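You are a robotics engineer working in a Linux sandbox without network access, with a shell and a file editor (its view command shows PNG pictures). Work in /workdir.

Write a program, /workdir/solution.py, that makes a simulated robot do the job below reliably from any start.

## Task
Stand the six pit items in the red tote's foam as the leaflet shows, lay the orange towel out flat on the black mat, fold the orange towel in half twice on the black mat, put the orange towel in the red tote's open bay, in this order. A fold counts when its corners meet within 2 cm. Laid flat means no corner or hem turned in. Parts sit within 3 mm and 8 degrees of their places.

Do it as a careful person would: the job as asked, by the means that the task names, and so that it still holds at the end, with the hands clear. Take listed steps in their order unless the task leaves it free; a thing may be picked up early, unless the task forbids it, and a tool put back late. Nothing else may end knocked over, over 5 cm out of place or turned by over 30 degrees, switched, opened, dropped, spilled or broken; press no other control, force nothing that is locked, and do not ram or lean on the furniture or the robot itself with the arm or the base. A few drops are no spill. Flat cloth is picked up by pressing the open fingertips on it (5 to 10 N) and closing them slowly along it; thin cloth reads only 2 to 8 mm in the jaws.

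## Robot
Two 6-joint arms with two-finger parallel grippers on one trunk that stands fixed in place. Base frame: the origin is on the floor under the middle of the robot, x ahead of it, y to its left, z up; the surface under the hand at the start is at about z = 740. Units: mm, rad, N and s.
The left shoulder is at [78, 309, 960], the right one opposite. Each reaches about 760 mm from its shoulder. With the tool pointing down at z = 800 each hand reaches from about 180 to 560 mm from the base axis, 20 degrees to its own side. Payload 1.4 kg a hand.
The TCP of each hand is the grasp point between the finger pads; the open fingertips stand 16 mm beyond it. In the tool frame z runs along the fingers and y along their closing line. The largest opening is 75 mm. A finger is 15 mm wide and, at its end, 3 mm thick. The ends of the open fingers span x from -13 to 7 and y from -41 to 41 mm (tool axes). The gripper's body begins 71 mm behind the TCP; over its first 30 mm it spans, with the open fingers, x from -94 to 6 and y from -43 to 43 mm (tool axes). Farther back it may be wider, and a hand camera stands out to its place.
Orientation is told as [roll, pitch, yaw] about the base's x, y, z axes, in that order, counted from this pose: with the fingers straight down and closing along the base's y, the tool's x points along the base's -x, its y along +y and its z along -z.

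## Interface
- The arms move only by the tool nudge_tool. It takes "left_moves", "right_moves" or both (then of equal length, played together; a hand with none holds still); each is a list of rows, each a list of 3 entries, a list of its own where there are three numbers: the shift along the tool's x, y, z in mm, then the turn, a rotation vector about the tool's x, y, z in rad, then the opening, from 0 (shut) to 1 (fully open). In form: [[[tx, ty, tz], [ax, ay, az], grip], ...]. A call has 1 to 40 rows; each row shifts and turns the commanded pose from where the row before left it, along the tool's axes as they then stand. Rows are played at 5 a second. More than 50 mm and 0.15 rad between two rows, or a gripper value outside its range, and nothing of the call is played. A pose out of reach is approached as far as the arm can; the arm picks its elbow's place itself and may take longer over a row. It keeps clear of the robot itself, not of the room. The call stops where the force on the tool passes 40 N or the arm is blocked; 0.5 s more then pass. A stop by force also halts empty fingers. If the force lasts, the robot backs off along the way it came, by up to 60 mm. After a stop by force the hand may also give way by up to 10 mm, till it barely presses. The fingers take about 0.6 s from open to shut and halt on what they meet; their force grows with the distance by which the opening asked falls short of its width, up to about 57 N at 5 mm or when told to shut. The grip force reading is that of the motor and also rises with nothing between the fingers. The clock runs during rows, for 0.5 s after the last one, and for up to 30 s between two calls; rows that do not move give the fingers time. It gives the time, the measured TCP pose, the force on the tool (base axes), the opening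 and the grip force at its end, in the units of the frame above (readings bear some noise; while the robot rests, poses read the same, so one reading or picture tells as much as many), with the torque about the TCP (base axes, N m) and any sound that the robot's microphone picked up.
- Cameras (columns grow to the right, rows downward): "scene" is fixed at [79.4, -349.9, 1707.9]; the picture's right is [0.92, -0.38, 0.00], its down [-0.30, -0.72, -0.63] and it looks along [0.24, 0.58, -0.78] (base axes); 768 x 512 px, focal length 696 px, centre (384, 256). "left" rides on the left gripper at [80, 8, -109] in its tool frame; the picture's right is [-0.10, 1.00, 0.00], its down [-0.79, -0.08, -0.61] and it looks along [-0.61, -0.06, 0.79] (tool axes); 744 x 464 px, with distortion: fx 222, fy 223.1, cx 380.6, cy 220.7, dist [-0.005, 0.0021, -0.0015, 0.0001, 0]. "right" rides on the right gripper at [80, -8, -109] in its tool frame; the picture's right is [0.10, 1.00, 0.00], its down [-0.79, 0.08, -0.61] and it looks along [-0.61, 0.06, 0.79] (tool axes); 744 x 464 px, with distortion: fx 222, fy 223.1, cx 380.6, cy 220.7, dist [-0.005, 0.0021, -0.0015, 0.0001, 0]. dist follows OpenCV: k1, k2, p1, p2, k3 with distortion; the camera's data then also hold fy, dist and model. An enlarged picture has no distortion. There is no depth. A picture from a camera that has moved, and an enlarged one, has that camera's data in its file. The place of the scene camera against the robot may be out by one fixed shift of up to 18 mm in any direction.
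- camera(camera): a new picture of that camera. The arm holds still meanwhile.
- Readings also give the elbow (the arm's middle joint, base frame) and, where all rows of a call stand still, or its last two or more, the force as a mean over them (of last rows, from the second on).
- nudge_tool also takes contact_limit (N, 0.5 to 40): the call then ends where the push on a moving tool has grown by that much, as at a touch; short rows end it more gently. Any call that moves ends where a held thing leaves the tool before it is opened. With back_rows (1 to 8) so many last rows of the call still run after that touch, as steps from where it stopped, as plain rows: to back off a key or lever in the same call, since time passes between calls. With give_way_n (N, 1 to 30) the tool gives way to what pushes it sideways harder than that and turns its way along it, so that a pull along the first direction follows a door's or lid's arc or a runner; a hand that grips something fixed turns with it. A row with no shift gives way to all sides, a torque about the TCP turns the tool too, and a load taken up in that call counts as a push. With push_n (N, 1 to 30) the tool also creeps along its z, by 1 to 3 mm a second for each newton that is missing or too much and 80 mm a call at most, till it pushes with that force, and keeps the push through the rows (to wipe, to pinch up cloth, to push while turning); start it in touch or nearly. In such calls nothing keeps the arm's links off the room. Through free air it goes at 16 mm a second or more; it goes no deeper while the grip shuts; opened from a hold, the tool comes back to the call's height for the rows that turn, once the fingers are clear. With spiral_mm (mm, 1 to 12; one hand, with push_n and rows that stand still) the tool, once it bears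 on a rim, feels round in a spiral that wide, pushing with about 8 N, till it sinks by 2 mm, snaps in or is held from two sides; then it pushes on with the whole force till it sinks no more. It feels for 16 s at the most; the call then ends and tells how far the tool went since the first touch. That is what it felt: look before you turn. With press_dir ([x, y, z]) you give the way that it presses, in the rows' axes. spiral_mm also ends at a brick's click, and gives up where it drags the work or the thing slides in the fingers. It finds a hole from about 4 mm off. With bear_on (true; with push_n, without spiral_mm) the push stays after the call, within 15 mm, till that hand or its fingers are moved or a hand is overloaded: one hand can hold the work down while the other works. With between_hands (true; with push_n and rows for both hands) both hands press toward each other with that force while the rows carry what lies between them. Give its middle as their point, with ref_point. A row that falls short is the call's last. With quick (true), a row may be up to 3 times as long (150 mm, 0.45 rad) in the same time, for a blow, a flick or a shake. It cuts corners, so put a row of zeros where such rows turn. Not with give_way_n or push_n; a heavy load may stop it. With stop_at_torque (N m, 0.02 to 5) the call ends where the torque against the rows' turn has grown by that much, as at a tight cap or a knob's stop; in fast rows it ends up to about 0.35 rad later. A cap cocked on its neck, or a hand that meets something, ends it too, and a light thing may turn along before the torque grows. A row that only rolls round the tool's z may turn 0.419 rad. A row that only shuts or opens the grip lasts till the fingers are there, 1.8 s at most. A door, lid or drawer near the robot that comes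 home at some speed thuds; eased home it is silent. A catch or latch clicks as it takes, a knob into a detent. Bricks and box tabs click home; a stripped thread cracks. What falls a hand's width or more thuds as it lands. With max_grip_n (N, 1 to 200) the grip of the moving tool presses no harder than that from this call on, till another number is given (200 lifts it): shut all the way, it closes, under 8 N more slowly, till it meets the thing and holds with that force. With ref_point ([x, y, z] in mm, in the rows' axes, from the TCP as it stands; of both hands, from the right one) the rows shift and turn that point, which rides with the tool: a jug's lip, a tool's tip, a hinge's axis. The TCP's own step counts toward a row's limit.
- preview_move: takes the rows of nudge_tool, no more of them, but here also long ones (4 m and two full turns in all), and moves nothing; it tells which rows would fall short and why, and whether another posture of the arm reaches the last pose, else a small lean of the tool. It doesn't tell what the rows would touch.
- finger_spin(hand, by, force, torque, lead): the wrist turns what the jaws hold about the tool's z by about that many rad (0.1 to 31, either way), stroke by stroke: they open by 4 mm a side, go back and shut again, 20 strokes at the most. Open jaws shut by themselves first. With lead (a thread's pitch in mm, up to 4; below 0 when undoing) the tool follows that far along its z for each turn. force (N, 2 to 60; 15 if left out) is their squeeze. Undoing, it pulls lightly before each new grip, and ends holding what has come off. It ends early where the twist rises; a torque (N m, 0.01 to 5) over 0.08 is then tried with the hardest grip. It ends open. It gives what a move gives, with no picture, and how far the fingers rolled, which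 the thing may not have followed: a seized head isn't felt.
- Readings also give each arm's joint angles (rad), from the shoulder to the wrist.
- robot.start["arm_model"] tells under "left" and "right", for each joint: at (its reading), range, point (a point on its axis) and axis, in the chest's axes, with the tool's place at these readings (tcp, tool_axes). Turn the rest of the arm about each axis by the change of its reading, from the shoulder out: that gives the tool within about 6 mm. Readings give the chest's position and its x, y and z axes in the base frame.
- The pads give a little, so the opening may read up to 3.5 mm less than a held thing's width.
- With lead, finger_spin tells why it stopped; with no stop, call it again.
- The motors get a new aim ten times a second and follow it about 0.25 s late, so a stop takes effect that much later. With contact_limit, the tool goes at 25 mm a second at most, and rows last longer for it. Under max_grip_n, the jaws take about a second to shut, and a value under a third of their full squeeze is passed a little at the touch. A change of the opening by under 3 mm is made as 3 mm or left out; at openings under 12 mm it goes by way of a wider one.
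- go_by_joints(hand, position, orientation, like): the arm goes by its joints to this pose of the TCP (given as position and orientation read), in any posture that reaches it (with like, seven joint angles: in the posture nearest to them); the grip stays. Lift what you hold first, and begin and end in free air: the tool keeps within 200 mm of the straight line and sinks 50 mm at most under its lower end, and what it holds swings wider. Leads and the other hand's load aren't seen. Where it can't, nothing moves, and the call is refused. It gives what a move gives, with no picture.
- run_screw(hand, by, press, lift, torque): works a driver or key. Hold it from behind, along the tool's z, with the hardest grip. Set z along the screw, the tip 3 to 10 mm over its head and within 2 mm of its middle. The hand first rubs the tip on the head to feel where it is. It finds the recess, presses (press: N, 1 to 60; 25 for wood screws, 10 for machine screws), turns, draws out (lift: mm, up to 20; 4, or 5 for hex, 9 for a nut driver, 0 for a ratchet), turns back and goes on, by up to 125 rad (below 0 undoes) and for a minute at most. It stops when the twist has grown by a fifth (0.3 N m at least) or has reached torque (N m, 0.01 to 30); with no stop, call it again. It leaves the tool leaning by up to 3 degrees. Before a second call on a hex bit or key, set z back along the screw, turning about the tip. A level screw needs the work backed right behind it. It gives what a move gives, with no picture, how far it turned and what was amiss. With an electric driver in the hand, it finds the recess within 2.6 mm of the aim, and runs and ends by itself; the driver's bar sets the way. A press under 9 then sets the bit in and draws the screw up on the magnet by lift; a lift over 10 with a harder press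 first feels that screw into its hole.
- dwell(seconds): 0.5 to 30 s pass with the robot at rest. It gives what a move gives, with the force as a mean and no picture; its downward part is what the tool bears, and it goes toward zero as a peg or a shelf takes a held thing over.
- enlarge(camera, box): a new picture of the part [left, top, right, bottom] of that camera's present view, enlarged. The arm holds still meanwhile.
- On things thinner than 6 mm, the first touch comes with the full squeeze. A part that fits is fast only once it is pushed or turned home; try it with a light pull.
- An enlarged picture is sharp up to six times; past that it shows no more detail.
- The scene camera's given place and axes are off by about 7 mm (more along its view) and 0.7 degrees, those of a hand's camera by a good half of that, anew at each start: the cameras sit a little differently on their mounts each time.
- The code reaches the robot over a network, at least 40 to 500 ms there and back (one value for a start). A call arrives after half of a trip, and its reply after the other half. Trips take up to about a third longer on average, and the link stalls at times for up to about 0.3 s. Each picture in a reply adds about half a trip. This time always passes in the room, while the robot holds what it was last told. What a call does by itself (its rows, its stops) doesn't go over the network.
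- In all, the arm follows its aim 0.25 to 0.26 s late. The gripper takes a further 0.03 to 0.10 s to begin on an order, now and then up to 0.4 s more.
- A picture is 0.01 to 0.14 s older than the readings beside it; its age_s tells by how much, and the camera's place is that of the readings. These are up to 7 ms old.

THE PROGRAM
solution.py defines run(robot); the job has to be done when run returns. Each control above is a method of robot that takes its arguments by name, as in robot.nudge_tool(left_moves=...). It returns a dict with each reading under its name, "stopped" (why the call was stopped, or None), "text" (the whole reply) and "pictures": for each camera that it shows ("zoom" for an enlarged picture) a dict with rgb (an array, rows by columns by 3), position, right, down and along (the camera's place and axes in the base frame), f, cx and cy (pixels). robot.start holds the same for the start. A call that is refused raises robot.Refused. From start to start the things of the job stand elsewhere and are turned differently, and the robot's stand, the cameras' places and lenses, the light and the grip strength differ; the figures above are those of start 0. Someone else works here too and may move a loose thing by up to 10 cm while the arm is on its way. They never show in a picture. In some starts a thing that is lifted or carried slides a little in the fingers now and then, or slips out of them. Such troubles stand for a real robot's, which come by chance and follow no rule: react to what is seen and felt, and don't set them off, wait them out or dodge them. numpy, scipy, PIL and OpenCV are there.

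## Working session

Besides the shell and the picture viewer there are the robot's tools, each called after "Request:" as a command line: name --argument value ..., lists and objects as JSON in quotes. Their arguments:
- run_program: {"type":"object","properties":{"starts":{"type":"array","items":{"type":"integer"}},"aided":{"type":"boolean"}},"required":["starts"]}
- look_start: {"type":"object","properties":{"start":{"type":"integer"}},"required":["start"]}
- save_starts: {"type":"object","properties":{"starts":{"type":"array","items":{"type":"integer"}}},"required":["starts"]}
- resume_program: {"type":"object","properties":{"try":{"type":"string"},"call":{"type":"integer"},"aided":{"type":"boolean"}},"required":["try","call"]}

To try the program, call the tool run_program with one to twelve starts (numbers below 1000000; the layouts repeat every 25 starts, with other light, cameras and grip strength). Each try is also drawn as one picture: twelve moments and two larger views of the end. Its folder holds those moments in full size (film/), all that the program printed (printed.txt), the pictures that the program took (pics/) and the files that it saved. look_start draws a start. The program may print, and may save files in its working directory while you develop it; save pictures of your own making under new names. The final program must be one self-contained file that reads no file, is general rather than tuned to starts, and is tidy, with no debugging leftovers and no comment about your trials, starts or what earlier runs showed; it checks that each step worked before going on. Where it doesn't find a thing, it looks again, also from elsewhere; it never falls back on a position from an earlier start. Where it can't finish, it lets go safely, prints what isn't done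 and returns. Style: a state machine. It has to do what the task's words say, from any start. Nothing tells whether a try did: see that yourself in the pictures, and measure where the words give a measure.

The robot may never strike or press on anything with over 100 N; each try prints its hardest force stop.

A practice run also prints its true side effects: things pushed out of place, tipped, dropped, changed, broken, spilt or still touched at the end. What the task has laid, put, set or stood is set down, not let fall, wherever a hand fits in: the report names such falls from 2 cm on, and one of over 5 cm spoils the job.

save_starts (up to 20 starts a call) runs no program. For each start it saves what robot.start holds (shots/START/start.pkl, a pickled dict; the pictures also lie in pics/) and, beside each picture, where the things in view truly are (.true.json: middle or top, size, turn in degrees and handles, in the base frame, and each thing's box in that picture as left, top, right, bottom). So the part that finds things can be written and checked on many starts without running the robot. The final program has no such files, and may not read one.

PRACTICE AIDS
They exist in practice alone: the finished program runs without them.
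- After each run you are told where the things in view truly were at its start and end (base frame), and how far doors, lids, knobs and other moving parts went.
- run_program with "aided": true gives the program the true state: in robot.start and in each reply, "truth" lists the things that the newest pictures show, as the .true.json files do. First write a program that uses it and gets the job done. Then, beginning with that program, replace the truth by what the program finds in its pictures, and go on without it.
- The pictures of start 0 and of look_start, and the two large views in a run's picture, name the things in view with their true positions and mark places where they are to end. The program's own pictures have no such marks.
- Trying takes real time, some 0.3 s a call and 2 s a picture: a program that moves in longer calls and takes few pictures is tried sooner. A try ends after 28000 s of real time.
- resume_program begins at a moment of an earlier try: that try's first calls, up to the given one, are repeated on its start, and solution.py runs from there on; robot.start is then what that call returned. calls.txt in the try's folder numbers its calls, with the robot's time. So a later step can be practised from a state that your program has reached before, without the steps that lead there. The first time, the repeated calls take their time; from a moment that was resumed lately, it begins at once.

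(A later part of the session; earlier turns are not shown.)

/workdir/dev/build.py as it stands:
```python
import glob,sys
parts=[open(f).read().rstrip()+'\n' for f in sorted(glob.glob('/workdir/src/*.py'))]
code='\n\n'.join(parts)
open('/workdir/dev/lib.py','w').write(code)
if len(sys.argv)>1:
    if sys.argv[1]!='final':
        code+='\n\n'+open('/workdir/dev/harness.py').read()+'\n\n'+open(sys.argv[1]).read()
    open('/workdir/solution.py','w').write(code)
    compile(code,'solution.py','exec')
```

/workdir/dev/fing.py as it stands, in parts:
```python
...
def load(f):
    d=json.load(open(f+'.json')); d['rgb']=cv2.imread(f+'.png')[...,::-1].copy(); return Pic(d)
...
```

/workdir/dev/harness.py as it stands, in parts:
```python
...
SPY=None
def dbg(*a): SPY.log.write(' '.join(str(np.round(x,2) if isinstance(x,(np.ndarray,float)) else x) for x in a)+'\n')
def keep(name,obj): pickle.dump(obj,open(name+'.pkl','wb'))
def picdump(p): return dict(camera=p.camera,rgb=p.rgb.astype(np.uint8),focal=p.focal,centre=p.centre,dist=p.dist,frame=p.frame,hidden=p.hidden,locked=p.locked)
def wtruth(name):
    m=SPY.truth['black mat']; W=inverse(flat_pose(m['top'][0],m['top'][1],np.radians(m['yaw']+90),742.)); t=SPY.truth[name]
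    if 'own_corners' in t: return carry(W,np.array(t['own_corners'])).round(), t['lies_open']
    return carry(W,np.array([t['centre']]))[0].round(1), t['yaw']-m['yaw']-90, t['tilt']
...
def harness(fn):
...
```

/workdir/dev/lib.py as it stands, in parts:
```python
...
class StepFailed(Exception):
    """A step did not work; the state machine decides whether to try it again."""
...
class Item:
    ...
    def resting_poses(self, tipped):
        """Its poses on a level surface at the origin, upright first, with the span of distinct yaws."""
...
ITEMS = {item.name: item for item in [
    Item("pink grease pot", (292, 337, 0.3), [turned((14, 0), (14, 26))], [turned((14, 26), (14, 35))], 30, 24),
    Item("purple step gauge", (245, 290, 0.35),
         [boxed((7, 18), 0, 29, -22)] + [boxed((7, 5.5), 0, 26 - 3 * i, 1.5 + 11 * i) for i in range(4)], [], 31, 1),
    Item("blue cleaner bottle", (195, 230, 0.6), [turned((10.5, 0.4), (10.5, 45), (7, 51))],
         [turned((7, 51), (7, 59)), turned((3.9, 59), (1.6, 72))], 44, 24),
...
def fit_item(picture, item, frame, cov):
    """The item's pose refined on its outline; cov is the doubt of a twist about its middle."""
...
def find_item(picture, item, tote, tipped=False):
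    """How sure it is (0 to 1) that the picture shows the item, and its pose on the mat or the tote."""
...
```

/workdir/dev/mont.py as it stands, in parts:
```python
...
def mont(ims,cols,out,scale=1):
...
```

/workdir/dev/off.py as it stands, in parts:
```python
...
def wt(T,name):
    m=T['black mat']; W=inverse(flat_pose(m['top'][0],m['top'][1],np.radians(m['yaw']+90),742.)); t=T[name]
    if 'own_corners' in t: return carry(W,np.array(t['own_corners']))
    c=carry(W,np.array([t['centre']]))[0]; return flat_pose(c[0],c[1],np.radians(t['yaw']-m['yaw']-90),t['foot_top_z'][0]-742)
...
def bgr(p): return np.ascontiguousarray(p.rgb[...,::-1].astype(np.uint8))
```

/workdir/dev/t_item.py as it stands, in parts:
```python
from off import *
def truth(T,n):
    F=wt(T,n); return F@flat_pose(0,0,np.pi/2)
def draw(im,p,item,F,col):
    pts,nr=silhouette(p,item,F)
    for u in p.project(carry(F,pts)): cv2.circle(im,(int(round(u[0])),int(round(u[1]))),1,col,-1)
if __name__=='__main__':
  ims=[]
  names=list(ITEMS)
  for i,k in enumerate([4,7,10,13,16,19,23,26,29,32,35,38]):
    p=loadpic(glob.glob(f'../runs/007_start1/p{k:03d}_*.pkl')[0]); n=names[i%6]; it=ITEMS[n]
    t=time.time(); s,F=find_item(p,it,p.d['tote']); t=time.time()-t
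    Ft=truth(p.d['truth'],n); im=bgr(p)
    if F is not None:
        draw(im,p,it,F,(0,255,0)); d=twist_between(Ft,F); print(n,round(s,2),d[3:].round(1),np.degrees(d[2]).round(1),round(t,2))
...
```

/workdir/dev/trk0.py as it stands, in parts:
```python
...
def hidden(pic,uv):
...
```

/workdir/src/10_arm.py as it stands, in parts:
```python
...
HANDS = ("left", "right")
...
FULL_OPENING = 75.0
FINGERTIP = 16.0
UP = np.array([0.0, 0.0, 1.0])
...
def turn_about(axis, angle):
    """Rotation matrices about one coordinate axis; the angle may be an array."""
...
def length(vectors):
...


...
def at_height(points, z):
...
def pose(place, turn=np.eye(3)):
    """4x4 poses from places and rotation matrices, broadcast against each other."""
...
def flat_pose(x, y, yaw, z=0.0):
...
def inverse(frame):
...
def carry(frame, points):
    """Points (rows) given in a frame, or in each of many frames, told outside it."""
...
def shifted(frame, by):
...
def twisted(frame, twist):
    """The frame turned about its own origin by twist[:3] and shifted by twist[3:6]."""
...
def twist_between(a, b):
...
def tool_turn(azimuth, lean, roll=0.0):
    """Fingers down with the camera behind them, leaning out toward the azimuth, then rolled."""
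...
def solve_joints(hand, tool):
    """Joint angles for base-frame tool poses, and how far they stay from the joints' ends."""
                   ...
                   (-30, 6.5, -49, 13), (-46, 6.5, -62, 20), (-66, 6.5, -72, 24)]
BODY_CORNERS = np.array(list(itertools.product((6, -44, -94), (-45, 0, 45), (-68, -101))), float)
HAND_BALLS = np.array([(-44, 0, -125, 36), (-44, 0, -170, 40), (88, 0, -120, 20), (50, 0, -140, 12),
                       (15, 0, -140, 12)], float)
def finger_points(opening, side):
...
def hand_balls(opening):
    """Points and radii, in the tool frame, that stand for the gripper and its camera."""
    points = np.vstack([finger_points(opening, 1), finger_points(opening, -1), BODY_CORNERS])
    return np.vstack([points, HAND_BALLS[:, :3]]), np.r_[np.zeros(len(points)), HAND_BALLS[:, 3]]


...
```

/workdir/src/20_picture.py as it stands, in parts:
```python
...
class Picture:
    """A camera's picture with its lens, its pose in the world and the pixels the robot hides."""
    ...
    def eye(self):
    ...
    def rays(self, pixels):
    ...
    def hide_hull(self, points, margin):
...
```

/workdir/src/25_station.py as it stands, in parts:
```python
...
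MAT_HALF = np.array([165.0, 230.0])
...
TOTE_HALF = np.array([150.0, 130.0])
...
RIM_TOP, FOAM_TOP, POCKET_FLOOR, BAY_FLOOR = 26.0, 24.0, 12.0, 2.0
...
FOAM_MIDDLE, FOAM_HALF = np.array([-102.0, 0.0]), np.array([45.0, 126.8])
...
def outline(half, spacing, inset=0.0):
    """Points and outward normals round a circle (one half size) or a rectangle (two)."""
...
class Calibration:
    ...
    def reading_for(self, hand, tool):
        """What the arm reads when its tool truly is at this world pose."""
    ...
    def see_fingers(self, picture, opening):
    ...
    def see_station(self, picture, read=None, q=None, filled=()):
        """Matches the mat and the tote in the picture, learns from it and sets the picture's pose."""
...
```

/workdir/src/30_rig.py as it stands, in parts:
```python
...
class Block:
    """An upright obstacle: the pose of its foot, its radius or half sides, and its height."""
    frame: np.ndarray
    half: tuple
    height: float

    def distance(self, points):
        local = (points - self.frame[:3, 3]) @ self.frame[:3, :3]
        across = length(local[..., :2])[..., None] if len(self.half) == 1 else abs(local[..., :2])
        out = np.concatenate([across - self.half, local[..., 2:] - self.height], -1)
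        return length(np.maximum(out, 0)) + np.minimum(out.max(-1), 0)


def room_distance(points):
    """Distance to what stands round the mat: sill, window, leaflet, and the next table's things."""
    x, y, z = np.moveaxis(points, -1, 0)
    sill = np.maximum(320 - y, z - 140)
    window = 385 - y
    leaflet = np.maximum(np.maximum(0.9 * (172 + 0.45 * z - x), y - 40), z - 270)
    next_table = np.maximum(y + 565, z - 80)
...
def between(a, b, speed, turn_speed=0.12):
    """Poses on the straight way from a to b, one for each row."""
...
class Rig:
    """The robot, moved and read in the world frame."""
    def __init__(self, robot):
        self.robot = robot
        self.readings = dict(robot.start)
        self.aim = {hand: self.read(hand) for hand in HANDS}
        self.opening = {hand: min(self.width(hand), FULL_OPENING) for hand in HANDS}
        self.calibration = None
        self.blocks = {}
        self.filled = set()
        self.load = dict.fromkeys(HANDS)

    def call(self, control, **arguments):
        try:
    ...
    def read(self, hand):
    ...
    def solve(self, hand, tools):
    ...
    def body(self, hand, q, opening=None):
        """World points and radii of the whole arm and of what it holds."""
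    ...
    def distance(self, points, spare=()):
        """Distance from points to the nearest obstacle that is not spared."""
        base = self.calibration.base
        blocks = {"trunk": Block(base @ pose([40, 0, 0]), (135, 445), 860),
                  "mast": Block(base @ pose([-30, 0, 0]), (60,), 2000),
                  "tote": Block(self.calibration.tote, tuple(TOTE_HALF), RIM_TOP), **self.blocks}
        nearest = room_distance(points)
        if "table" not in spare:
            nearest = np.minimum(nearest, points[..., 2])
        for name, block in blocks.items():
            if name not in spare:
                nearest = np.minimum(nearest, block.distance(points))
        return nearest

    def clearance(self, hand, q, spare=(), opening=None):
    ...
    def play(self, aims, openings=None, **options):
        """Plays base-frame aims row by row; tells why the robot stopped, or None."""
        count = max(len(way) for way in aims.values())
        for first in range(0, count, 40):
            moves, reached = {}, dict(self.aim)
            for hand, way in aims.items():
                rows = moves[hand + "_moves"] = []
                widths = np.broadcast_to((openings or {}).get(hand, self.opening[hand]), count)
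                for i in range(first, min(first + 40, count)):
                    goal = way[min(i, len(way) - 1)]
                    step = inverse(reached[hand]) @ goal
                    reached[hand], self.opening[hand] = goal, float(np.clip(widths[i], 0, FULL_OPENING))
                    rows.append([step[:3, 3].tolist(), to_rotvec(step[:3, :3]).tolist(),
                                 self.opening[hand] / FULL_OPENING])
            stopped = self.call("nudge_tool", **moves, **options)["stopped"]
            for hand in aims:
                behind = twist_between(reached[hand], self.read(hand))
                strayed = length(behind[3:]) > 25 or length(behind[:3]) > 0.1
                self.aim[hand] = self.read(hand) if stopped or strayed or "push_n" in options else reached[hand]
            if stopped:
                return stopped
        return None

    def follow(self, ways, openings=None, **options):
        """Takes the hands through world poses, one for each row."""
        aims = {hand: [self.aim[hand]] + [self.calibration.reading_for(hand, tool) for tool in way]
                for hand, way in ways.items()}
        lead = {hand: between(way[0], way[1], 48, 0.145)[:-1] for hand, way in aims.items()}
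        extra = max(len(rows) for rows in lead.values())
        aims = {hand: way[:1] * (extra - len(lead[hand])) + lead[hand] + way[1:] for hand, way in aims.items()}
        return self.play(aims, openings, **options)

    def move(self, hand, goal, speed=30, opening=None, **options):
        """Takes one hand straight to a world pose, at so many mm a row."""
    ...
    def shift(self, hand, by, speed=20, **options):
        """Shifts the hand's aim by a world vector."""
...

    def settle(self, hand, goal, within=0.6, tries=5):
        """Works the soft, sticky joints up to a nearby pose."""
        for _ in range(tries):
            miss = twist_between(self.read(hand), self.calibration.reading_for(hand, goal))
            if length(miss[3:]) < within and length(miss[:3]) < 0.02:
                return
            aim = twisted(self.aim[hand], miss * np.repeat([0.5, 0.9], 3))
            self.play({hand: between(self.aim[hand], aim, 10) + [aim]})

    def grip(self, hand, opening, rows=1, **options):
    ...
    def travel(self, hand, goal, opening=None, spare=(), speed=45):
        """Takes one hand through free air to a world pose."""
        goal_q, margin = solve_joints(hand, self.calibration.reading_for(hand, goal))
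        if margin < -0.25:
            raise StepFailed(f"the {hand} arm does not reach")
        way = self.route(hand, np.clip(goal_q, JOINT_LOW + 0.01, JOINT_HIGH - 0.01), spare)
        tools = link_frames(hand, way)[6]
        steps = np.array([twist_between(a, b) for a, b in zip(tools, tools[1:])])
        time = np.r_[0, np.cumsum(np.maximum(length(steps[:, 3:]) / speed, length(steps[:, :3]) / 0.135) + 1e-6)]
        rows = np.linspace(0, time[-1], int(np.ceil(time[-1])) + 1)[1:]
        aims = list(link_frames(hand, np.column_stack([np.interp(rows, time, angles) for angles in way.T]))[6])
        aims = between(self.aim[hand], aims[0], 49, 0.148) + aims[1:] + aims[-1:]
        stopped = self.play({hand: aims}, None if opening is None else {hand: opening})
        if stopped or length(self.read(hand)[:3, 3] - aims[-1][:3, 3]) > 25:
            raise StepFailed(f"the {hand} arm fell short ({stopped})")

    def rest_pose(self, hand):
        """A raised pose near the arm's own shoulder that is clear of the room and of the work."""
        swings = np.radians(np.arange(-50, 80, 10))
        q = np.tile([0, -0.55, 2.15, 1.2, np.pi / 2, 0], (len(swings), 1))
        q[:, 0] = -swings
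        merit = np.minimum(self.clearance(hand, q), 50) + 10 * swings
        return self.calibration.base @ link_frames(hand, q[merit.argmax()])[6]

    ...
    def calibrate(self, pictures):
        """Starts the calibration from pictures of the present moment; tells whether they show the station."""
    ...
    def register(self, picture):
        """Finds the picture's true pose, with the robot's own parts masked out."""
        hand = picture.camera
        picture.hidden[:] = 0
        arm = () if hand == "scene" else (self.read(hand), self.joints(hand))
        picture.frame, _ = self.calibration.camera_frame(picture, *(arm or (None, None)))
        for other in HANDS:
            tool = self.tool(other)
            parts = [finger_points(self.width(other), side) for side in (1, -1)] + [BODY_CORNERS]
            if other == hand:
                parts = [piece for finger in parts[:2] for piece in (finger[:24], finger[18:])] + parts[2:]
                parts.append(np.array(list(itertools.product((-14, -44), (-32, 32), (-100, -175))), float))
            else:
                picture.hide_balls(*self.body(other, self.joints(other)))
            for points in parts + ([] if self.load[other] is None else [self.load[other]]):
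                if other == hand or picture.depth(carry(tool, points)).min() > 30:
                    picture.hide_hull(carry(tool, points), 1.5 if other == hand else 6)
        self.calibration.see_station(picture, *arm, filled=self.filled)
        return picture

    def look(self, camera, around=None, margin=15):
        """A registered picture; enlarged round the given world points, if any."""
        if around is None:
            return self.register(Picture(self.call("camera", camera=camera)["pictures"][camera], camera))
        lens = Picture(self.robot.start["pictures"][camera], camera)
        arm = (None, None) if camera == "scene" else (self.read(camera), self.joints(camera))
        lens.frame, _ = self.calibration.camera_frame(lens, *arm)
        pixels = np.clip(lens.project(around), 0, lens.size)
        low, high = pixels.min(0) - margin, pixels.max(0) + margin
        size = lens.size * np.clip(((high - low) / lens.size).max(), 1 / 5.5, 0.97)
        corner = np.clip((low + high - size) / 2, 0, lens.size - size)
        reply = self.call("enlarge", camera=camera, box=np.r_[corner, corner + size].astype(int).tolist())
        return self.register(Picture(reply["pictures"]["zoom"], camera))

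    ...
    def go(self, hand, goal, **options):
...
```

```bash
cd /workdir && python3 - <<'EOF'
s=open('src/10_arm.py').read()
s=s.replace('''BODY_CORNERS = np.array(list(itertools.product((6, -44, -94), (-45, 0, 45), (-68, -101))), float)''',
'''BODY_CORNERS = np.array([*itertools.product(np.linspace(6, -94, 6), np.linspace(-45, 45, 5), [-68]),
                         *itertools.product((6, -44, -94), (-45, 0, 45), [-101])])''')
s=s.replace('''    return np.vstack([points, HAND_BALLS[:, :3]]), np.r_[np.zeros(len(points)), HAND_BALLS[:, 3]]''',
'''    return np.vstack([points, HAND_BALLS[:, :3]]), np.r_[np.clip(-points[:, 2] / 14, 0, 5), HAND_BALLS[:, 3] + 5]''')
open('src/10_arm.py','w').write(s)

s=open('src/30_rig.py').read()
s=s.replace('''    height: float

    def distance(self, points):
        local = (points - self.frame[:3, 3]) @ self.frame[:3, :3]
        across = length(local[..., :2])[..., None] if len(self.half) == 1 else abs(local[..., :2])
        out = np.concatenate([across - self.half, local[..., 2:] - self.height], -1)
        return length(np.maximum(out, 0)) + np.minimum(out.max(-1), 0)
''','''    height: float
    hollow: bool = False

    def distance(self, points):
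        local = (points - self.frame[:3, 3]) @ self.frame[:3, :3]
        across = (length(local[..., :2])[..., None] if len(self.half) == 1 else abs(local[..., :2])) - self.half
        if self.hollow:
            across = abs(across.max(-1, keepdims=True) + 1.5) - 1.5
        out = np.concatenate([across, local[..., 2:] - self.height], -1)
        return length(np.maximum(out, 0)) + np.minimum(out.max(-1), 0)

    def corners(self):
        foot = outline(self.half, sum(self.half) / 2)[0]
        return carry(self.frame, np.vstack([at_height(foot, 0.0), at_height(foot, self.height)]))
''')
s=s.replace('''        base = self.calibration.base
        blocks = {"trunk"''','''        base, tote = self.calibration.base, self.calibration.tote
        blocks = {"trunk"''')
s=s.replace('''                  "tote": Block(self.calibration.tote, tuple(TOTE_HALF), RIM_TOP), **self.blocks}''',
'''                  "rim": Block(tote, tuple(TOTE_HALF), RIM_TOP, hollow=True),
                  "foam": Block(tote @ flat_pose(*FOAM_MIDDLE, 0), tuple(FOAM_HALF), FOAM_TOP), **self.blocks}''')
a=s.index("            for points in parts + ([] if"); b=s.index("    def look(")
s=s[:a]+'''            for points in parts:
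                if other == hand or picture.depth(carry(tool, points)).min() > 30:
                    picture.hide_hull(carry(tool, points), 1.0 if other == hand else 6)
        by_robot = picture.hidden.copy()
        loads = [carry(self.tool(other), load) for other, load in self.load.items() if load is not None]
        for points in loads + [block.corners() for block in self.blocks.values()]:
            if picture.depth(points).min() > 20:
                picture.hide_hull(points, 2)
        self.calibration.see_station(picture, *arm, filled=self.filled)
        picture.hidden = by_robot
        return picture

'''+s[b:]
s=s.replace('''        self.load = dict.fromkeys(HANDS)
''','''        self.load = dict.fromkeys(HANDS)
        self.pressed = set()
''')
s=s.replace('''                self.aim[hand] = self.read(hand) if stopped or strayed or "push_n" in options else reached[hand]
''','''                self.aim[hand] = reached[hand]
                if stopped or strayed or "push_n" in options:
                    self.aim[hand] = self.read(hand)
                    self.pressed.add(hand)
''')
s=s.replace('''        goal_q, margin = solve_joints(hand, self.calibration.reading_for(hand, goal))
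''','''        self.hang_free(hand)
        goal_q, margin = solve_joints(hand, self.calibration.reading_for(hand, goal))
''')
s=s.replace('''    def follow(self''','''    def hang_free(self, hand):
        """Once a hand that pressed on something is in free air again, its aim is where it is."""
        if hand in self.pressed:
            self.aim[hand] = self.read(hand)
            self.pressed.remove(hand)

    def follow(self''')
s=s.replace("merit = np.minimum(self.clearance(hand, q), 50) + 10 * swings","merit = np.minimum(self.clearance(hand, q), 50) - 10 * abs(swings - 0.45)")
open('src/30_rig.py','w').write(s)
EOF
cat > src/40_items.py <<'EOF'
# ---------------------------------------------------------------- standing the items in the foam

ITEM_GRIP_N = 35
PICK_PLAY, RELEASE_PLAY = 16.0, 8.0
NEVER = 1e3


def grasps_of(item):
    """Tool poses in the item's frame, as [like turn of the item, kind of grasp], with each kind's width and cost."""
    kinds = []
    for azimuth in np.arange(0, 2 * np.pi / item.symmetry - 0.01, np.pi / 2):
        width = 2 * (item.half[0] if item.round else abs(turn_about(2, azimuth)[:2, 1] @ item.half))
        for lean, back in itertools.product(np.radians(np.arange(-180, 180, 7.5)), (0, 9)):
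            if width < FULL_OPENING - 10:
                tool = pose([0, -9 * (item.symmetry == 1), item.grip_height], tool_turn(azimuth, lean))
                kinds.append((tool @ pose([0, 0, -back]), round(width), back / 15 + width / 100))
    tools, widths, costs = map(np.array, zip(*kinds))
    return flat_pose(0, 0, np.arange(item.symmetry) * 2 * np.pi / item.symmetry)[:, None] @ tools, widths, costs


def block_of(item, frame):
    if frame[2, 2] > 0.95:
        return Block(frame, item.half, item.height)
    points = carry(frame, item.points)
    middle, sides, degrees = cv2.minAreaRect(np.float32(points[:, :2]))
    return Block(flat_pose(*middle, np.radians(degrees)), (sides[0] / 2, sides[1] / 2), points[:, 2].max())


def like_turn(item, frame, wanted):
    """Among the poses in which the item looks as in this one, the one turned most like the wanted pose."""
    count = 360 if item.round else item.symmetry
    frames = frame @ flat_pose(0, 0, np.arange(count) * 2 * np.pi / count)
    return frames[np.sum(frames[:, :3, :3] * wanted[:3, :3], (1, 2)).argmax()]


@dataclass
class Transfer:
    """One pick and place; the grasp is the tool's pose in the item's frame."""
    hand: str
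    grasp: np.ndarray
    width: float
    start: np.ndarray
    end: np.ndarray
    into_pocket: bool


class Packer:
    """Finds, carries and seats the items."""

    def __init__(self, rig):
        self.rig = rig
        self.poses = {}
        self.chance = np.random.default_rng(0)

    def pocket(self, item):
        return self.rig.calibration.tote @ flat_pose(*item.middle, 0, POCKET_FLOOR)

    def note(self, item, frame):
        self.poses[item.name] = frame
        self.rig.blocks[item.name] = block_of(item, frame)

    def forget(self, item):
        self.poses.pop(item.name, None)
        self.rig.blocks.pop(item.name, None)

    def survey(self, pictures, least=0.45):
        """Notes where the pictures show the items that are still to be packed."""
        for item in ITEMS.values():
            if item.name not in self.rig.filled:
                sure, frame = max((find_item(picture, item, self.rig.calibration.tote) for picture in pictures),
                                  key=lambda match: match[0])
                if sure > least:
                    self.note(item, frame)

    def grasp_costs(self, item, hand, frames, play):
        """For each pose of the item and kind of grasp: what it costs, and with which like turn."""
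        grasps, widths, extra = grasps_of(item)
        tools = frames[:, None, None] @ grasps
        lean = np.arccos(np.clip(-tools[..., 2, 2], -1, 1))
        costs = np.full(lean.shape, NEVER)
        for width in set(widths):
            index = np.nonzero((lean < 1.0) & (widths == width) & (tools[..., 2, 3] > 12))
            q, margin = self.rig.solve(hand, tools[index])
            margin = np.minimum(margin, self.rig.solve(hand, shifted(tools[index], 50 * UP))[1] + 0.1)
            index, q, margin = tuple(axis[margin > 0.05] for axis in index), q[margin > 0.05], margin[margin > 0.05]
            points, radii = self.rig.body(hand, q, width + play)
            floor = (self.rig.distance(points, list(self.rig.blocks)) - radii).min(-1)
            room = (self.rig.distance(points, (item.name, "table", "foam", "rim")) - radii).min(-1)
            costs[index] = (lean[index] ** 2 + extra[index[2]] + 6 * np.maximum(0.25 - margin, 0) + 0.1 * abs(q[:, 5])
                            + 0.02 * np.maximum(7 - room, 0) ** 2 + NEVER * ((floor < 0) | (room < -5)))
        return costs.min(1), costs.argmin(1)

    def relay_poses(self, item, tipped):
        """Poses on free parts of the mat where the item can be set down and taken anew."""
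        spots = at_height(np.array(list(itertools.product(np.arange(-140, 100, 45), np.arange(-200, 120, 50)))), 10.0)
        frames = []
        for rest, span in item.resting_poses(tipped):
            points = carry(rest, item.points)
            free = self.rig.distance(spots, (item.name, "table")) > length(points[:, :2]).max() + 12
            for spot in self.chance.permutation(spots[free])[:8 if tipped else 20]:
                frames += [flat_pose(*spot[:2], yaw) @ rest for yaw in np.arange(0, span - 0.1, np.pi / 6)]
        return frames

    def plan(self, item, whim):
        """The first transfer of the cheapest chain that ends in the pocket; whim varies the choice."""
        start = self.poses[item.name]
        grasps, widths, _ = grasps_of(item)
        for relays, enough in ((False, 2.5), (True, NEVER / 2)):
            frames = np.array([start, self.pocket(item)] + (self.relay_poses(item, start[2, 2] < 0.9) if relays else []))
            plays = [(frames[:1], PICK_PLAY), (frames[1:2], RELEASE_PLAY), (frames[2:], PICK_PLAY)][:2 + relays]
            costs, turns = np.stack([np.concatenate([self.grasp_costs(item, hand, *part) for part in plays], 1)
                                     for hand in HANDS], 2)
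            costs += whim * self.chance.random(costs.shape)
            to_go = np.where(np.arange(len(frames)) == 1, 0.0, NEVER)
            for _ in range(3):
                in_hand = (costs + to_go[:, None, None]).min(0)
                to_go[2:] = (costs[2:] + in_hand).min((1, 2)) + 1.0
            total = costs[0] + costs + to_go[:, None, None]
            end, hand, kind = np.unravel_index(total.argmin(), total.shape)
            if total.min() < enough:
                taken, put = (grasps[int(turns[i, hand, kind]), kind] for i in (0, end))
                return Transfer(HANDS[hand], taken, widths[kind], start, frames[end] @ put @ inverse(taken), end == 1)
        raise StepFailed(f"no grasp takes the {item.name} to its pocket")

    def look_closely(self, hand, item):
        """Looks at the item's place and notes its pose; tells how far it lies from where it was thought to be."""
        rig, before = self.rig, self.poses[item.name]
        wide = rig.look(hand)
        self.survey([wide], least=0.65)
        close = rig.look(hand, carry(self.poses[item.name], item.points), margin=25)
        sure, frame = find_item(close, item, rig.calibration.tote, tipped=True)
        if sure < 0.4:
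            self.forget(item)
            raise StepFailed(f"the {item.name} is not where it was seen")
        self.note(item, like_turn(item, frame, before))
        return length(carry(self.poses[item.name], item.points) - carry(before, item.points)).max()

    def hover(self, item, transfer):
        """Takes the open hand over the item; tells whether the item still lies as planned for."""
        rig, hand = self.rig, transfer.hand
        tool = transfer.start @ transfer.grasp
        rise_by = carry(transfer.start, item.points)[:, 2].max() + FINGERTIP + 20 - tool[2, 3]
        rig.go(hand, shifted(tool, rise_by * UP), opening=FULL_OPENING)
        return self.look_closely(hand, item) < 7

    def pick(self, item, transfer):
        rig, hand = self.rig, transfer.hand
        above, tool = rig.tool(hand), self.poses[item.name] @ transfer.grasp
        rig.grip(hand, transfer.width + PICK_PLAY)
        rig.settle(hand, shifted(tool, (above[2, 3] - tool[2, 3] - 12) * UP), within=2)
        blocked = rig.lower(hand, tool)
        if not blocked:
            rig.settle(hand, tool, within=1.2)
            rig.grip(hand, transfer.width - 1, rows=3, max_grip_n=ITEM_GRIP_N)
            rig.grip(hand, 0)
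        if blocked or not -4.5 < rig.width(hand) - transfer.width < 2.5:
            rig.grip(hand, transfer.width + PICK_PLAY)
            rig.move(hand, shifted(above, 15 * UP))
            raise StepFailed(f"the fingers did not close on the {item.name}")
        transfer.grasp = inverse(self.poses[item.name]) @ rig.tool(hand)
        transfer.grasp = transfer.grasp @ pose([0, carry(inverse(transfer.grasp), item.points)[:, 1].mean(), 0])
        self.forget(item)
        rig.load[hand] = carry(inverse(transfer.grasp), item.points[::4])
        rig.shift(hand, 45 * UP, speed=15)
        self.check_hold(item, transfer)

    def check_hold(self, item, transfer):
        if self.rig.width(transfer.hand) < transfer.width - 6:
            raise StepFailed(f"the {item.name} slipped out of the fingers")

    def look_in_hand(self, item, transfer):
        """Measures how the item sits between the fingers, and gives its pose in the world."""
        rig, hand = self.rig, transfer.hand
        self.check_hold(item, transfer)
        rig.look(hand)
        frame = rig.tool(hand) @ inverse(transfer.grasp)
        points = carry(frame, item.points[item.points[:, 2] < 53])
        picture = rig.look(hand, np.vstack([points, points - 15 * UP]), margin=22)
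        tool = rig.tool(hand)
        axes = np.kron(np.eye(2), tool[:3, :3])
        cov = axes @ np.diag(np.square([0.012, 0.06, 0.012, 2.5, 0.7, 2.5])) @ axes.T
        frame, fit = fit_item(picture, item, tool @ inverse(transfer.grasp), cov)
        dbg('   inhand', item.name, fit.matched, fit.share, np.degrees(fit.change[:3] @ tool[:3, :3]), fit.change[3:] @ tool[:3, :3], 'tilt', np.degrees(np.arccos(frame[2, 2])), carry(frame, np.array([[0, 0, item.height / 2]]))[0], wtruth(item.name)); keep(f'h{SPY.n:03d}', (item.name, frame, tool @ inverse(transfer.grasp)))
        if fit.share > 0.4:
            transfer.grasp = inverse(frame) @ tool
            rig.load[hand] = carry(inverse(transfer.grasp), item.points[::4])
        return tool @ inverse(transfer.grasp)

    def end_tool(self, item, transfer, above=0.0):
        end = like_turn(item, self.pocket(item), transfer.end) if transfer.into_pocket else transfer.end
        return shifted(end @ transfer.grasp, above * UP)

    def carry_over(self, item, transfer):
        self.rig.go(transfer.hand, self.end_tool(item, transfer, 60))
        self.check_hold(item, transfer)
        self.rig.look(transfer.hand)
        self.rig.move(transfer.hand, self.end_tool(item, transfer, 24), speed=15)
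        self.look_in_hand(item, transfer)

    def insert(self, item, transfer):
        rig, hand = self.rig, transfer.hand
        depth = FOAM_TOP - POCKET_FLOOR
        rig.settle(hand, self.end_tool(item, transfer, depth + 6), within=1)
        self.look_in_hand(item, transfer)
        rig.settle(hand, self.end_tool(item, transfer, depth + 2), within=0.7)
        dbg('   miss', twist_between(self.end_tool(item, transfer), rig.tool(hand))[3:])
        rig.shift(hand, -22 * UP, speed=3, contact_limit=8)
        miss = twist_between(self.end_tool(item, transfer), rig.tool(hand))[3:]
        dbg('   after', miss)
        if miss[2] > 3:
            rig.play({hand: [rig.aim[hand]] * 2}, push_n=8, spiral_mm=4, press_dir=(-rig.tool(hand)[2, :3]).tolist())
            dbg('   spiral', twist_between(self.end_tool(item, transfer), rig.tool(hand))[3:])
        self.look_in_hand(item, transfer)

    def set_down(self, item, transfer):
        self.rig.settle(transfer.hand, self.end_tool(item, transfer, 8), within=2)
        self.rig.shift(transfer.hand, -14 * UP, speed=3, contact_limit=6)

    def release(self, item, transfer):
        rig, hand = self.rig, transfer.hand
        rig.grip(hand, transfer.width + RELEASE_PLAY, rows=2)
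        rig.load[hand] = None
        self.note(item, transfer.end)
        rig.shift(hand, 85 * UP, speed=12)
EOF
python3 - <<'EOF'
s=open('/workdir/src/30_rig.py').read()
s=s.replace('''    def settle(self''','''    def lower(self, hand, goal, limit=12):
        """Takes a hand down to a world pose, keeping its present lag; tells whether it met something."""
        miss = twist_between(self.read(hand), self.calibration.reading_for(hand, goal))
        return self.play({hand: between(self.aim[hand], twisted(self.aim[hand], miss), 5)}, contact_limit=limit)

    def settle(self''')
open('/workdir/src/30_rig.py','w').write(s)
s=open('/workdir/dev/harness.py').read()
s=s.replace('''def wtruth(name):
''','''def wtruth(name):
    if name not in SPY.truth or 'black mat' not in SPY.truth: return None
''')
open('/workdir/dev/harness.py','w').write(s)
EOF
cat > dev/e3.py <<'EOF'
@harness
def run(robot):
    rig=Rig(robot)
    pics=[Picture(robot.start['pictures'][c],c) for c in('scene','left','right')]
    rig.calibrate(pics)
    c=wtruth('orange towel')[0].mean(0); rig.blocks['towel']=Block(flat_pose(c[0],c[1],0),(70,),80)
    P=Packer(rig)
    for h in HANDS:
        rig.calibration.see_fingers(rig.look(h,carry(rig.tool(h),np.vstack([finger_points(75,s)[:24] for s in(1,-1)]))),rig.width(h))
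        pics.append(rig.look(h,at_height(outline(MAT_HALF,100)[0],0.),5))
    P.survey(pics)
    for it in ITEMS.values():
        for k in range(6):
          try:
            t=time.time(); tr=P.plan(it,0.); T=tr.start@tr.grasp
            dbg('PLAN',it.name,tr.hand,'lean',np.degrees(np.arcsin(-T[2,0])),'w',tr.width,tr.into_pocket,tr.end[:3,3],time.time()-t)
            ok=P.hover(it,tr); dbg('  seen',P.poses[it.name][:3,3],wtruth(it.name))
            if not ok: continue
            P.pick(it,tr); P.carry_over(it,tr)
            (P.insert if tr.into_pocket else P.set_down)(it,tr); P.release(it,tr)
            if tr.into_pocket: rig.filled.add(it.name)
            rig.look(tr.hand); dbg('DONE',it.name,wtruth(it.name),P.pocket(it)[:3,3]+[0,0,it.height/2],wtruth('red tote'))
            if tr.into_pocket: break
          except StepFailed as e:
            dbg('FAIL',e); rig.load=dict.fromkeys(HANDS); rig.look(tr.hand); dbg(wtruth(it.name)); break
EOF
python3 dev/build.py dev/e3.py; cd dev; cat > t_plan.py <<'EOF'
from t_item import *
for s in range(25):
    rig,pics,T=start(s); P=Packer(rig)
    c=wt(T,'orange towel').mean(0); rig.blocks['towel']=Block(flat_pose(c[0],c[1],0),(70,),80)
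    for n,it in ITEMS.items(): P.note(it,truth(T,n))
    o=[]; t=time.time()
    for n,it in ITEMS.items():
        w=n.split()[-1][:3]+':'
        try:
            for k in range(3):
                tr=P.plan(it,0.); w+=f'{tr.hand[0]}{np.degrees(np.arcsin(-(tr.start@tr.grasp)[2,0])):.0f}'+'w'*int(tr.width>50); P.note(it,tr.end)
                if tr.into_pocket: break
        except StepFailed: w+='FAIL'
        o.append(f'{w:12}')
    print(s,*o,round(time.time()-t,1))
EOF
python3 t_plan.py
```

```text
0 pot:l-0      gau:l-0l-0   bot:l-0      bot:l-0      tin:l-0      tub:l-0      2.8
1 pot:r-0      gau:r-0      bot:l22      bot:l-0      tin:l-0r-0   tub:r7       3.6
2 pot:r-0      gau:r15      bot:l22      bot:r-0      tin:l7r0     tub:r-15     3.3
3 pot:r7       gau:r-0      bot:l22      bot:l7       tin:r22      tub:l30      0.8
4 pot:l7       gau:l-0      bot:l-0      bot:l-0      tin:l-0      tub:l7       1.0
5 pot:r22      gau:l53r0    bot:l22      bot:l15      tin:r-0      tub:r-0      2.5
6 pot:r-15     gau:l-15     bot:r7       bot:r-0      tin:FAIL     tub:r-7      2.6
7 pot:r-15     gau:l45      bot:r-0      bot:l30      tin:r-0      tub:r22      1.1
8 pot:r7       gau:r-0      bot:r-0      bot:r-0      tin:r-0      tub:r-0      1.3
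9 pot:r-15     gau:r-0      bot:r-0      bot:r15      tin:FAIL     tub:r-7      4.8
10 pot:l-0      gau:l-0      bot:l-0      bot:l-0      tin:l-0      tub:l-0      1.2
11 pot:l-0      gau:l-0l-0   bot:l-0      bot:l-0      tin:l-0      tub:l30      3.1
12 pot:l38r0    gau:r-0      bot:r-15     bot:l22      tin:r-0      tub:r30      2.7
13 pot:r-7      gau:r-7      bot:r-0      bot:r-0      tin:FAIL     tub:r-7      2.0
14 pot:r22      gau:r-7      bot:r7       bot:l22      tin:l15r-0   tub:l30      2.9
15 pot:r-0      gau:l15      bot:l7       bot:r-0      tin:r-7      tub:l15      0.9
16 pot:r30      gau:l30      bot:r-0      bot:r7       tin:r-0      tub:l30      0.8
17 pot:r22      gau:r7       bot:l22      bot:r-0      tin:r-0      tub:r15      0.8
18 pot:r30      gau:r15      bot:r15      bot:l22      tin:r45w     tub:r38      1.7
19 pot:l-0      gau:l-0l-0   bot:l-0      bot:l-0      tin:l-0      tub:l-0      2.0
20 pot:r-0      gau:r-0r-30  bot:FAIL     bot:r-7      tin:r-0      tub:r-7      4.0
21 pot:r-0      gau:r-7      bot:l15      bot:l7       tin:r30      tub:r22      2.5
22 pot:r15      gau:r22      bot:r-0      bot:l-0      tin:r22      tub:r-0      1.0
23 pot:r22      gau:r-7      bot:r22      bot:r-0      tin:r7       tub:l38      0.9
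24 pot:r-0      gau:r-0      bot:r-0      bot:r-0      tin:r7       tub:r30      1.0
```

```bash
cd /workdir/dev; cat > /tmp/a.py <<'EOF'
import sys; sys.path.insert(0,'/workdir/dev')
from t_item import *
ims=[]
for s,n in((6,'green battery tin'),(13,'green battery tin'),(20,'blue cleaner bottle')):
    rig,pics,T=start(s); P=Packer(rig); it=ITEMS[n]; ims+=[bgr(pics[0]),bgr(pics[2])]
    for m,i2 in ITEMS.items(): P.note(i2,truth(T,m))
    for m,i2 in ITEMS.items():
        if m==n: break
        P.note(i2,P.pocket(i2))
    print(s,'pocket in base',(inverse(rig.calibration.base)@P.pocket(it))[:3,3].round(),'start',(inverse(rig.calibration.base)@P.poses[n])[:3,3].round(),[P.grasp_costs(it,h,P.poses[n][None],16)[0].min() for h in HANDS])
    g,w,_=grasps_of(it); tools=(P.pocket(it)@g).reshape(-1,4,4); W=np.tile(w,len(g))
    q,m=rig.solve('right',tools); ok=np.nonzero((tools[:,2,2]<-.7)&(m>0))[0]
    for i in ok[::max(1,len(ok)//14)]:
        pts,r=rig.body('right',q[i],W[i]+8); d=rig.distance(pts,(n,))-r; j=d.argmin()
        print('  ',W[i],q[i].round(1),round(m[i],2),round(d[j],1),j,len(r),carry(inverse(rig.calibration.base),pts[j][None]).round())
mont(ims,2,'/tmp/m.png',.7)
EOF
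python3 /tmp/a.py
```

```text
6 pocket in base [ 145. -226.  752.] start [450. -33. 740.] [np.float64(0.39663425775910444), np.float64(0.4500507246469355)]
   56 [-0.2  0.6  2.5  0.7  1.1  0.5] 0.3 -64.0 43 142 [[ 111. -240.  775.]]
   56 [-0.1  0.5  2.6  0.6  1.2  0.6] 0.21 -63.1 43 142 [[ 112. -241.  773.]]
   56 [-0.1  0.3  2.7  0.5  1.2  0.6] 0.13 -62.5 49 142 [[ 113. -242.  778.]]
   56 [-0.   0.2  2.7  0.5  1.3  0.7] 0.05 -61.8 49 142 [[ 113. -243.  776.]]
   56 [ 0.1 -0.   2.8  0.5  1.4  0.9] 0.01 -59.4 49 142 [[ 116. -245.  784.]]
   32 [ 0.8  0.8  2.1  1.   1.6 -0. ] 0.5 -50.9 1 142 [[ 124. -216.  782.]]
   32 [ 0.8  0.6  2.2  0.9  1.6 -0. ] 0.56 -50.6 1 142 [[ 124. -216.  781.]]
   32 [ 0.8  0.5  2.3  0.8  1.6 -0. ] 0.45 -50.7 7 142 [[ 124. -215.  786.]]
   32 [ 0.7  0.3  2.5  0.7  1.6 -0. ] 0.35 -50.8 7 142 [[ 124. -215.  785.]]
   32 [ 0.7  0.2  2.6  0.6  1.6 -0. ] 0.24 -50.8 7 142 [[ 124. -215.  784.]]
   32 [ 0.7  0.   2.7  0.6  1.6 -0. ] 0.13 -52.4 19 142 [[ 123. -210.  809.]]
   32 [ 0.7 -0.1  2.8  0.5  1.6 -0. ] 0.02 -53.0 19 142 [[ 121. -212.  808.]]
   56 [ 1.7  0.6  2.5  0.7  2.  -0.5] 0.27 -92.9 113 142 [[  27. -172.  772.]]
   56 [ 1.7  0.4  2.6  0.6  2.  -0.6] 0.18 -79.3 23 142 [[  87. -223.  782.]]
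   56 [ 1.6  0.3  2.7  0.6  1.9 -0.7] 0.1 -73.7 23 142 [[  87. -223.  787.]]
   56 [ 1.5  0.1  2.8  0.5  1.9 -0.8] 0.03 -72.1 17 142 [[ 103. -235.  784.]]
13 pocket in base [ 142. -364.  753.] start [ 637. -162.  741.] [np.float64(1000.0), np.float64(0.8050002534148692)]
   56 [-0.7  0.7  2.2  1.   1.5  0. ] 0.56 -66.4 43 142 [[ 109. -378.  777.]]
   56 [-0.7  0.7  2.2  1.   1.5  0. ] 0.52 -61.9 43 142 [[ 113. -382.  783.]]
   56 [-0.7  0.6  2.3  0.9  1.5  0. ] 0.49 -65.5 43 142 [[ 110. -379.  775.]]
   56 [-0.7  0.6  2.3  0.9  1.5  0. ] 0.52 -61.6 43 142 [[ 113. -383.  782.]]
   56 [-0.7  0.5  2.4  0.8  1.5  0. ] 0.39 -64.9 49 142 [[ 110. -380.  779.]]
   56 [-0.7  0.5  2.4  0.8  1.5  0. ] 0.41 -61.7 49 142 [[ 113. -383.  787.]]
   56 [-0.7  0.3  2.5  0.7  1.5  0.1] 0.29 -64.2 49 142 [[ 111. -381.  778.]]
   56 [-0.7  0.3  2.5  0.7  1.5  0.1] 0.31 -61.8 49 142 [[ 113. -383.  786.]]
   56 [-0.7  0.2  2.6  0.6  1.6  0.1] 0.19 -63.4 49 142 [[ 112. -381.  776.]]
   56 [-0.7  0.2  2.6  0.6  1.6  0.1] 0.21 -61.8 49 142 [[ 113. -383.  785.]]
   56 [-0.7  0.   2.7  0.5  1.6  0.1] 0.08 -62.5 49 142 [[ 112. -382.  775.]]
   56 [-0.7  0.   2.7  0.6  1.6  0.1] 0.1 -61.7 49 142 [[ 113. -383.  784.]]
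   32 [ 0.2  0.6  2.5  0.7  2.  -0.4] 0.3 -58.0 1 142 [[ 117. -358.  777.]]
   32 [ 0.2  0.6  2.5  0.8  2.  -0.4] 0.32 -53.5 1 142 [[ 122. -354.  783.]]
   32 [ 0.2  0.5  2.6  0.6  1.9 -0.5] 0.22 -57.1 1 142 [[ 118. -357.  775.]]
   32 [ 0.2  0.5  2.6  0.7  1.9 -0.5] 0.24 -53.2 1 142 [[ 122. -354.  782.]]
   32 [ 0.1  0.3  2.7  0.6  1.9 -0.6] 0.13 -56.4 7 142 [[ 119. -356.  779.]]
   32 [ 0.1  0.3  2.7  0.6  1.9 -0.6] 0.15 -53.3 7 142 [[ 122. -353.  787.]]
   32 [ 0.1  0.2  2.7  0.5  1.8 -0.7] 0.05 -55.8 7 142 [[ 119. -355.  778.]]
   32 [ 0.1  0.1  2.7  0.6  1.8 -0.7] 0.07 -53.4 7 142 [[ 122. -353.  786.]]
   32 [-0.  -0.   2.8  0.5  1.8 -0.8] 0.0 -53.4 7 142 [[ 122. -353.  785.]]
   32 [-1.7  0.6  2.6  0.6  1.1  0.5] 0.21 -76.0 65 142 [[  98. -370.  771.]]
   32 [-1.7  0.6  2.6  0.7  1.1  0.5] 0.23 -71.5 65 142 [[  94. -375.  778.]]
   32 [-1.7  0.4  2.7  0.6  1.2  0.6] 0.12 -74.9 65 142 [[  97. -371.  776.]]
   32 [-1.7  0.4  2.7  0.6  1.2  0.6] 0.14 -71.1 65 142 [[  93. -375.  783.]]
   32 [-1.6  0.3  2.8  0.5  1.2  0.7] 0.04 -74.3 65 142 [[  96. -372.  781.]]
   32 [-1.6  0.2  2.7  0.6  1.2  0.7] 0.06 -71.1 65 142 [[  93. -375.  789.]]
20 pocket in base [ 152. -419.  753.] start [ 450. -313.  741.] [np.float64(1000.0), np.float64(0.21736302836469085)]
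   21 [-0.9  0.8  2.   1.1  1.6 -0. ] 0.4 -26.1 42 142 [[ 132. -419.  788.]]
   21 [-0.7  0.6  2.1  1.   1.7 -0.2] 0.49 -22.0 0 142 [[ 153. -403.  794.]]
   21 [-0.7  0.4  2.4  0.8  1.7 -0.4] 0.44 -29.2 6 142 [[ 146. -402.  789.]]
   21 [-0.6  0.2  2.5  0.7  1.7 -0.6] 0.31 -29.9 6 142 [[ 145. -404.  797.]]
   21 [-0.7 -0.1  2.7  0.5  1.6 -0.9] 0.09 -35.9 19 142 [[ 140. -400.  812.]]
   21 [-0.6 -0.2  2.7  0.6  1.6 -1.2] 0.07 -40.0 19 142 [[ 136. -403.  821.]]
   21 [-0.4  0.   2.7  0.5  1.8 -1.1] 0.06 -40.9 19 142 [[ 135. -405.  813.]]
   21 [-0.1  0.1  2.8  0.5  2.  -1. ] 0.04 -39.3 19 142 [[ 137. -402.  821.]]
   21 [-1.7  0.4  2.6  0.6  1.1  0.8] 0.21 -38.2 61 142 [[ 138. -402.  813.]]
   21 [-1.6  0.6  2.4  0.8  1.1  0.6] 0.42 -38.4 61 142 [[ 133. -408.  812.]]
   21 [-0.7 -0.2  2.8  0.6  2.   1.6] 0.04 -37.3 57 142 [[ 136. -408.  808.]]
   21 [-1.  -0.2  2.8  0.5  1.7  1.1] 0.04 -38.3 61 142 [[ 138. -401.  811.]]
   21 [-1.  -0.2  2.8  0.4  1.7  0.8] 0.04 -41.2 61 142 [[ 134. -405.  811.]]
   21 [-1.1  0.8  2.   1.2  1.4  0.1] 0.39 -30.0 42 142 [[ 136. -415.  795.]]
   21 [-1.   0.5  2.2  0.9  1.5  0.1] 0.6 -29.0 48 142 [[ 134. -416.  791.]]
```

View /tmp/m.png

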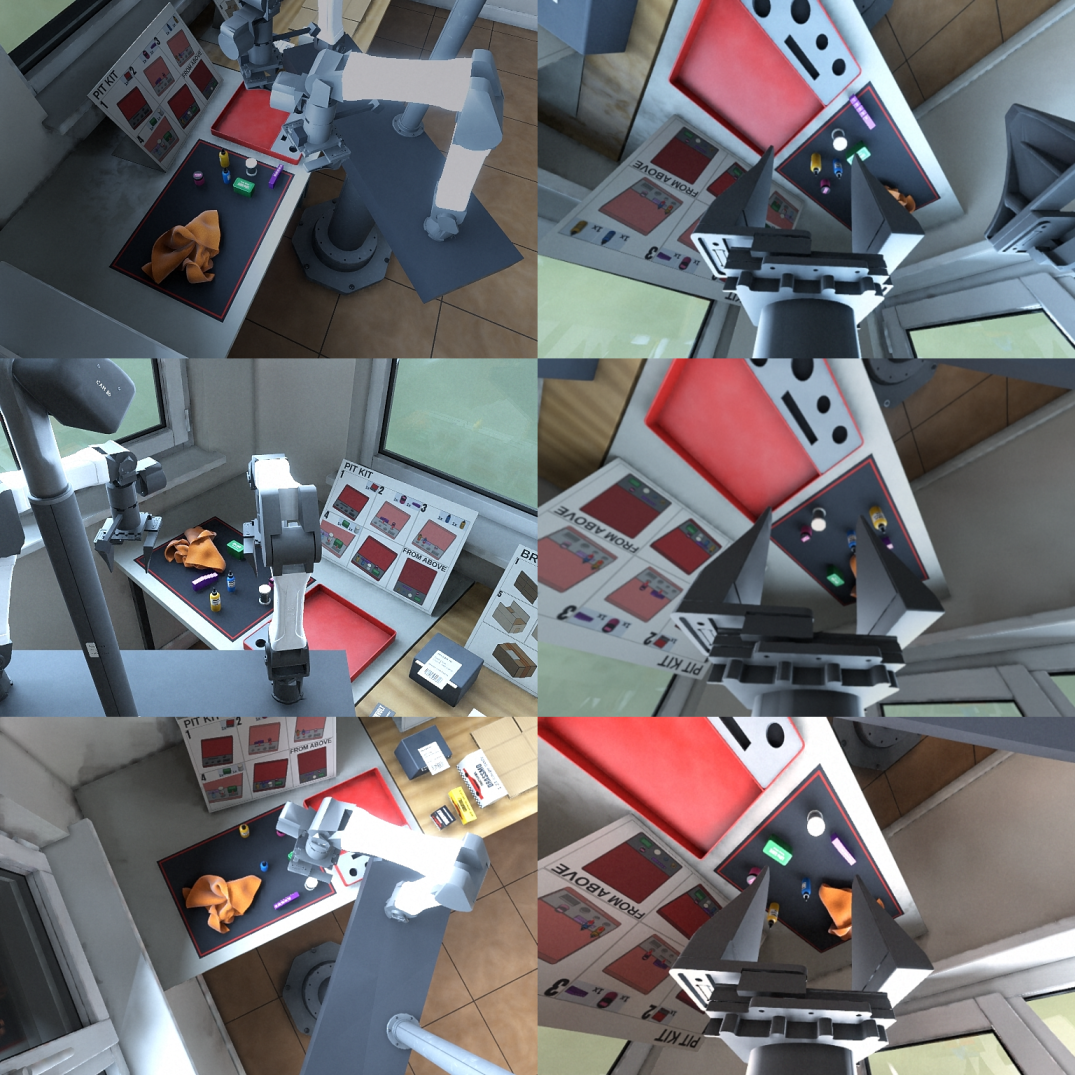

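```bash
cd /workdir/dev; cat > /tmp/a.py <<'EOF'
import sys; sys.path.insert(0,'/workdir/dev')
from t_item import *
def tri(obs):
    A=np.zeros((3,3));b=np.zeros(3)
    for s,u in obs:
        rig,pics,T=start(s); p=pics[0]; m=T['black mat']; W=flat_pose(m['top'][0],m['top'][1],np.radians(m['yaw']+90),742.)
        p.frame=W@p.frame; d=p.rays(np.array(u,float)); M=np.eye(3)-np.outer(d,d); A+=M; b+=M@p.eye
    return np.linalg.solve(A,b)
print(tri([(13,(347/.7,651/.7-512)),(20,(370/.7,853/.7-1024)),(19,(370/.8,409/.8))][:2]))
print(tri([(6,(427/.7,302/.7)),(0,(253,224))]),tri([(6,(523/.7,258/.7)),(0,(108,267)),(19,(148/.8,242/.8))]))
ims=[]
for s in (0,6,13,19,20,9,3,7,12):
    rig,pics,T=start(s); p=pics[0]; m=T['black mat']; W=flat_pose(m['top'][0],m['top'][1],np.radians(m['yaw']+90),742.)
    p.frame=W@p.frame; im=bgr(p)
    ims.append(im)
mont(ims,3,'/tmp/m.png',.8)
EOF
python3 /tmp/a.py
```

```text
[ 170.44002732 -435.00778584  839.7242286 ]
[163.9995096  440.77626954 836.77950557] [-79.01834071 432.36556689 855.51820763]
```

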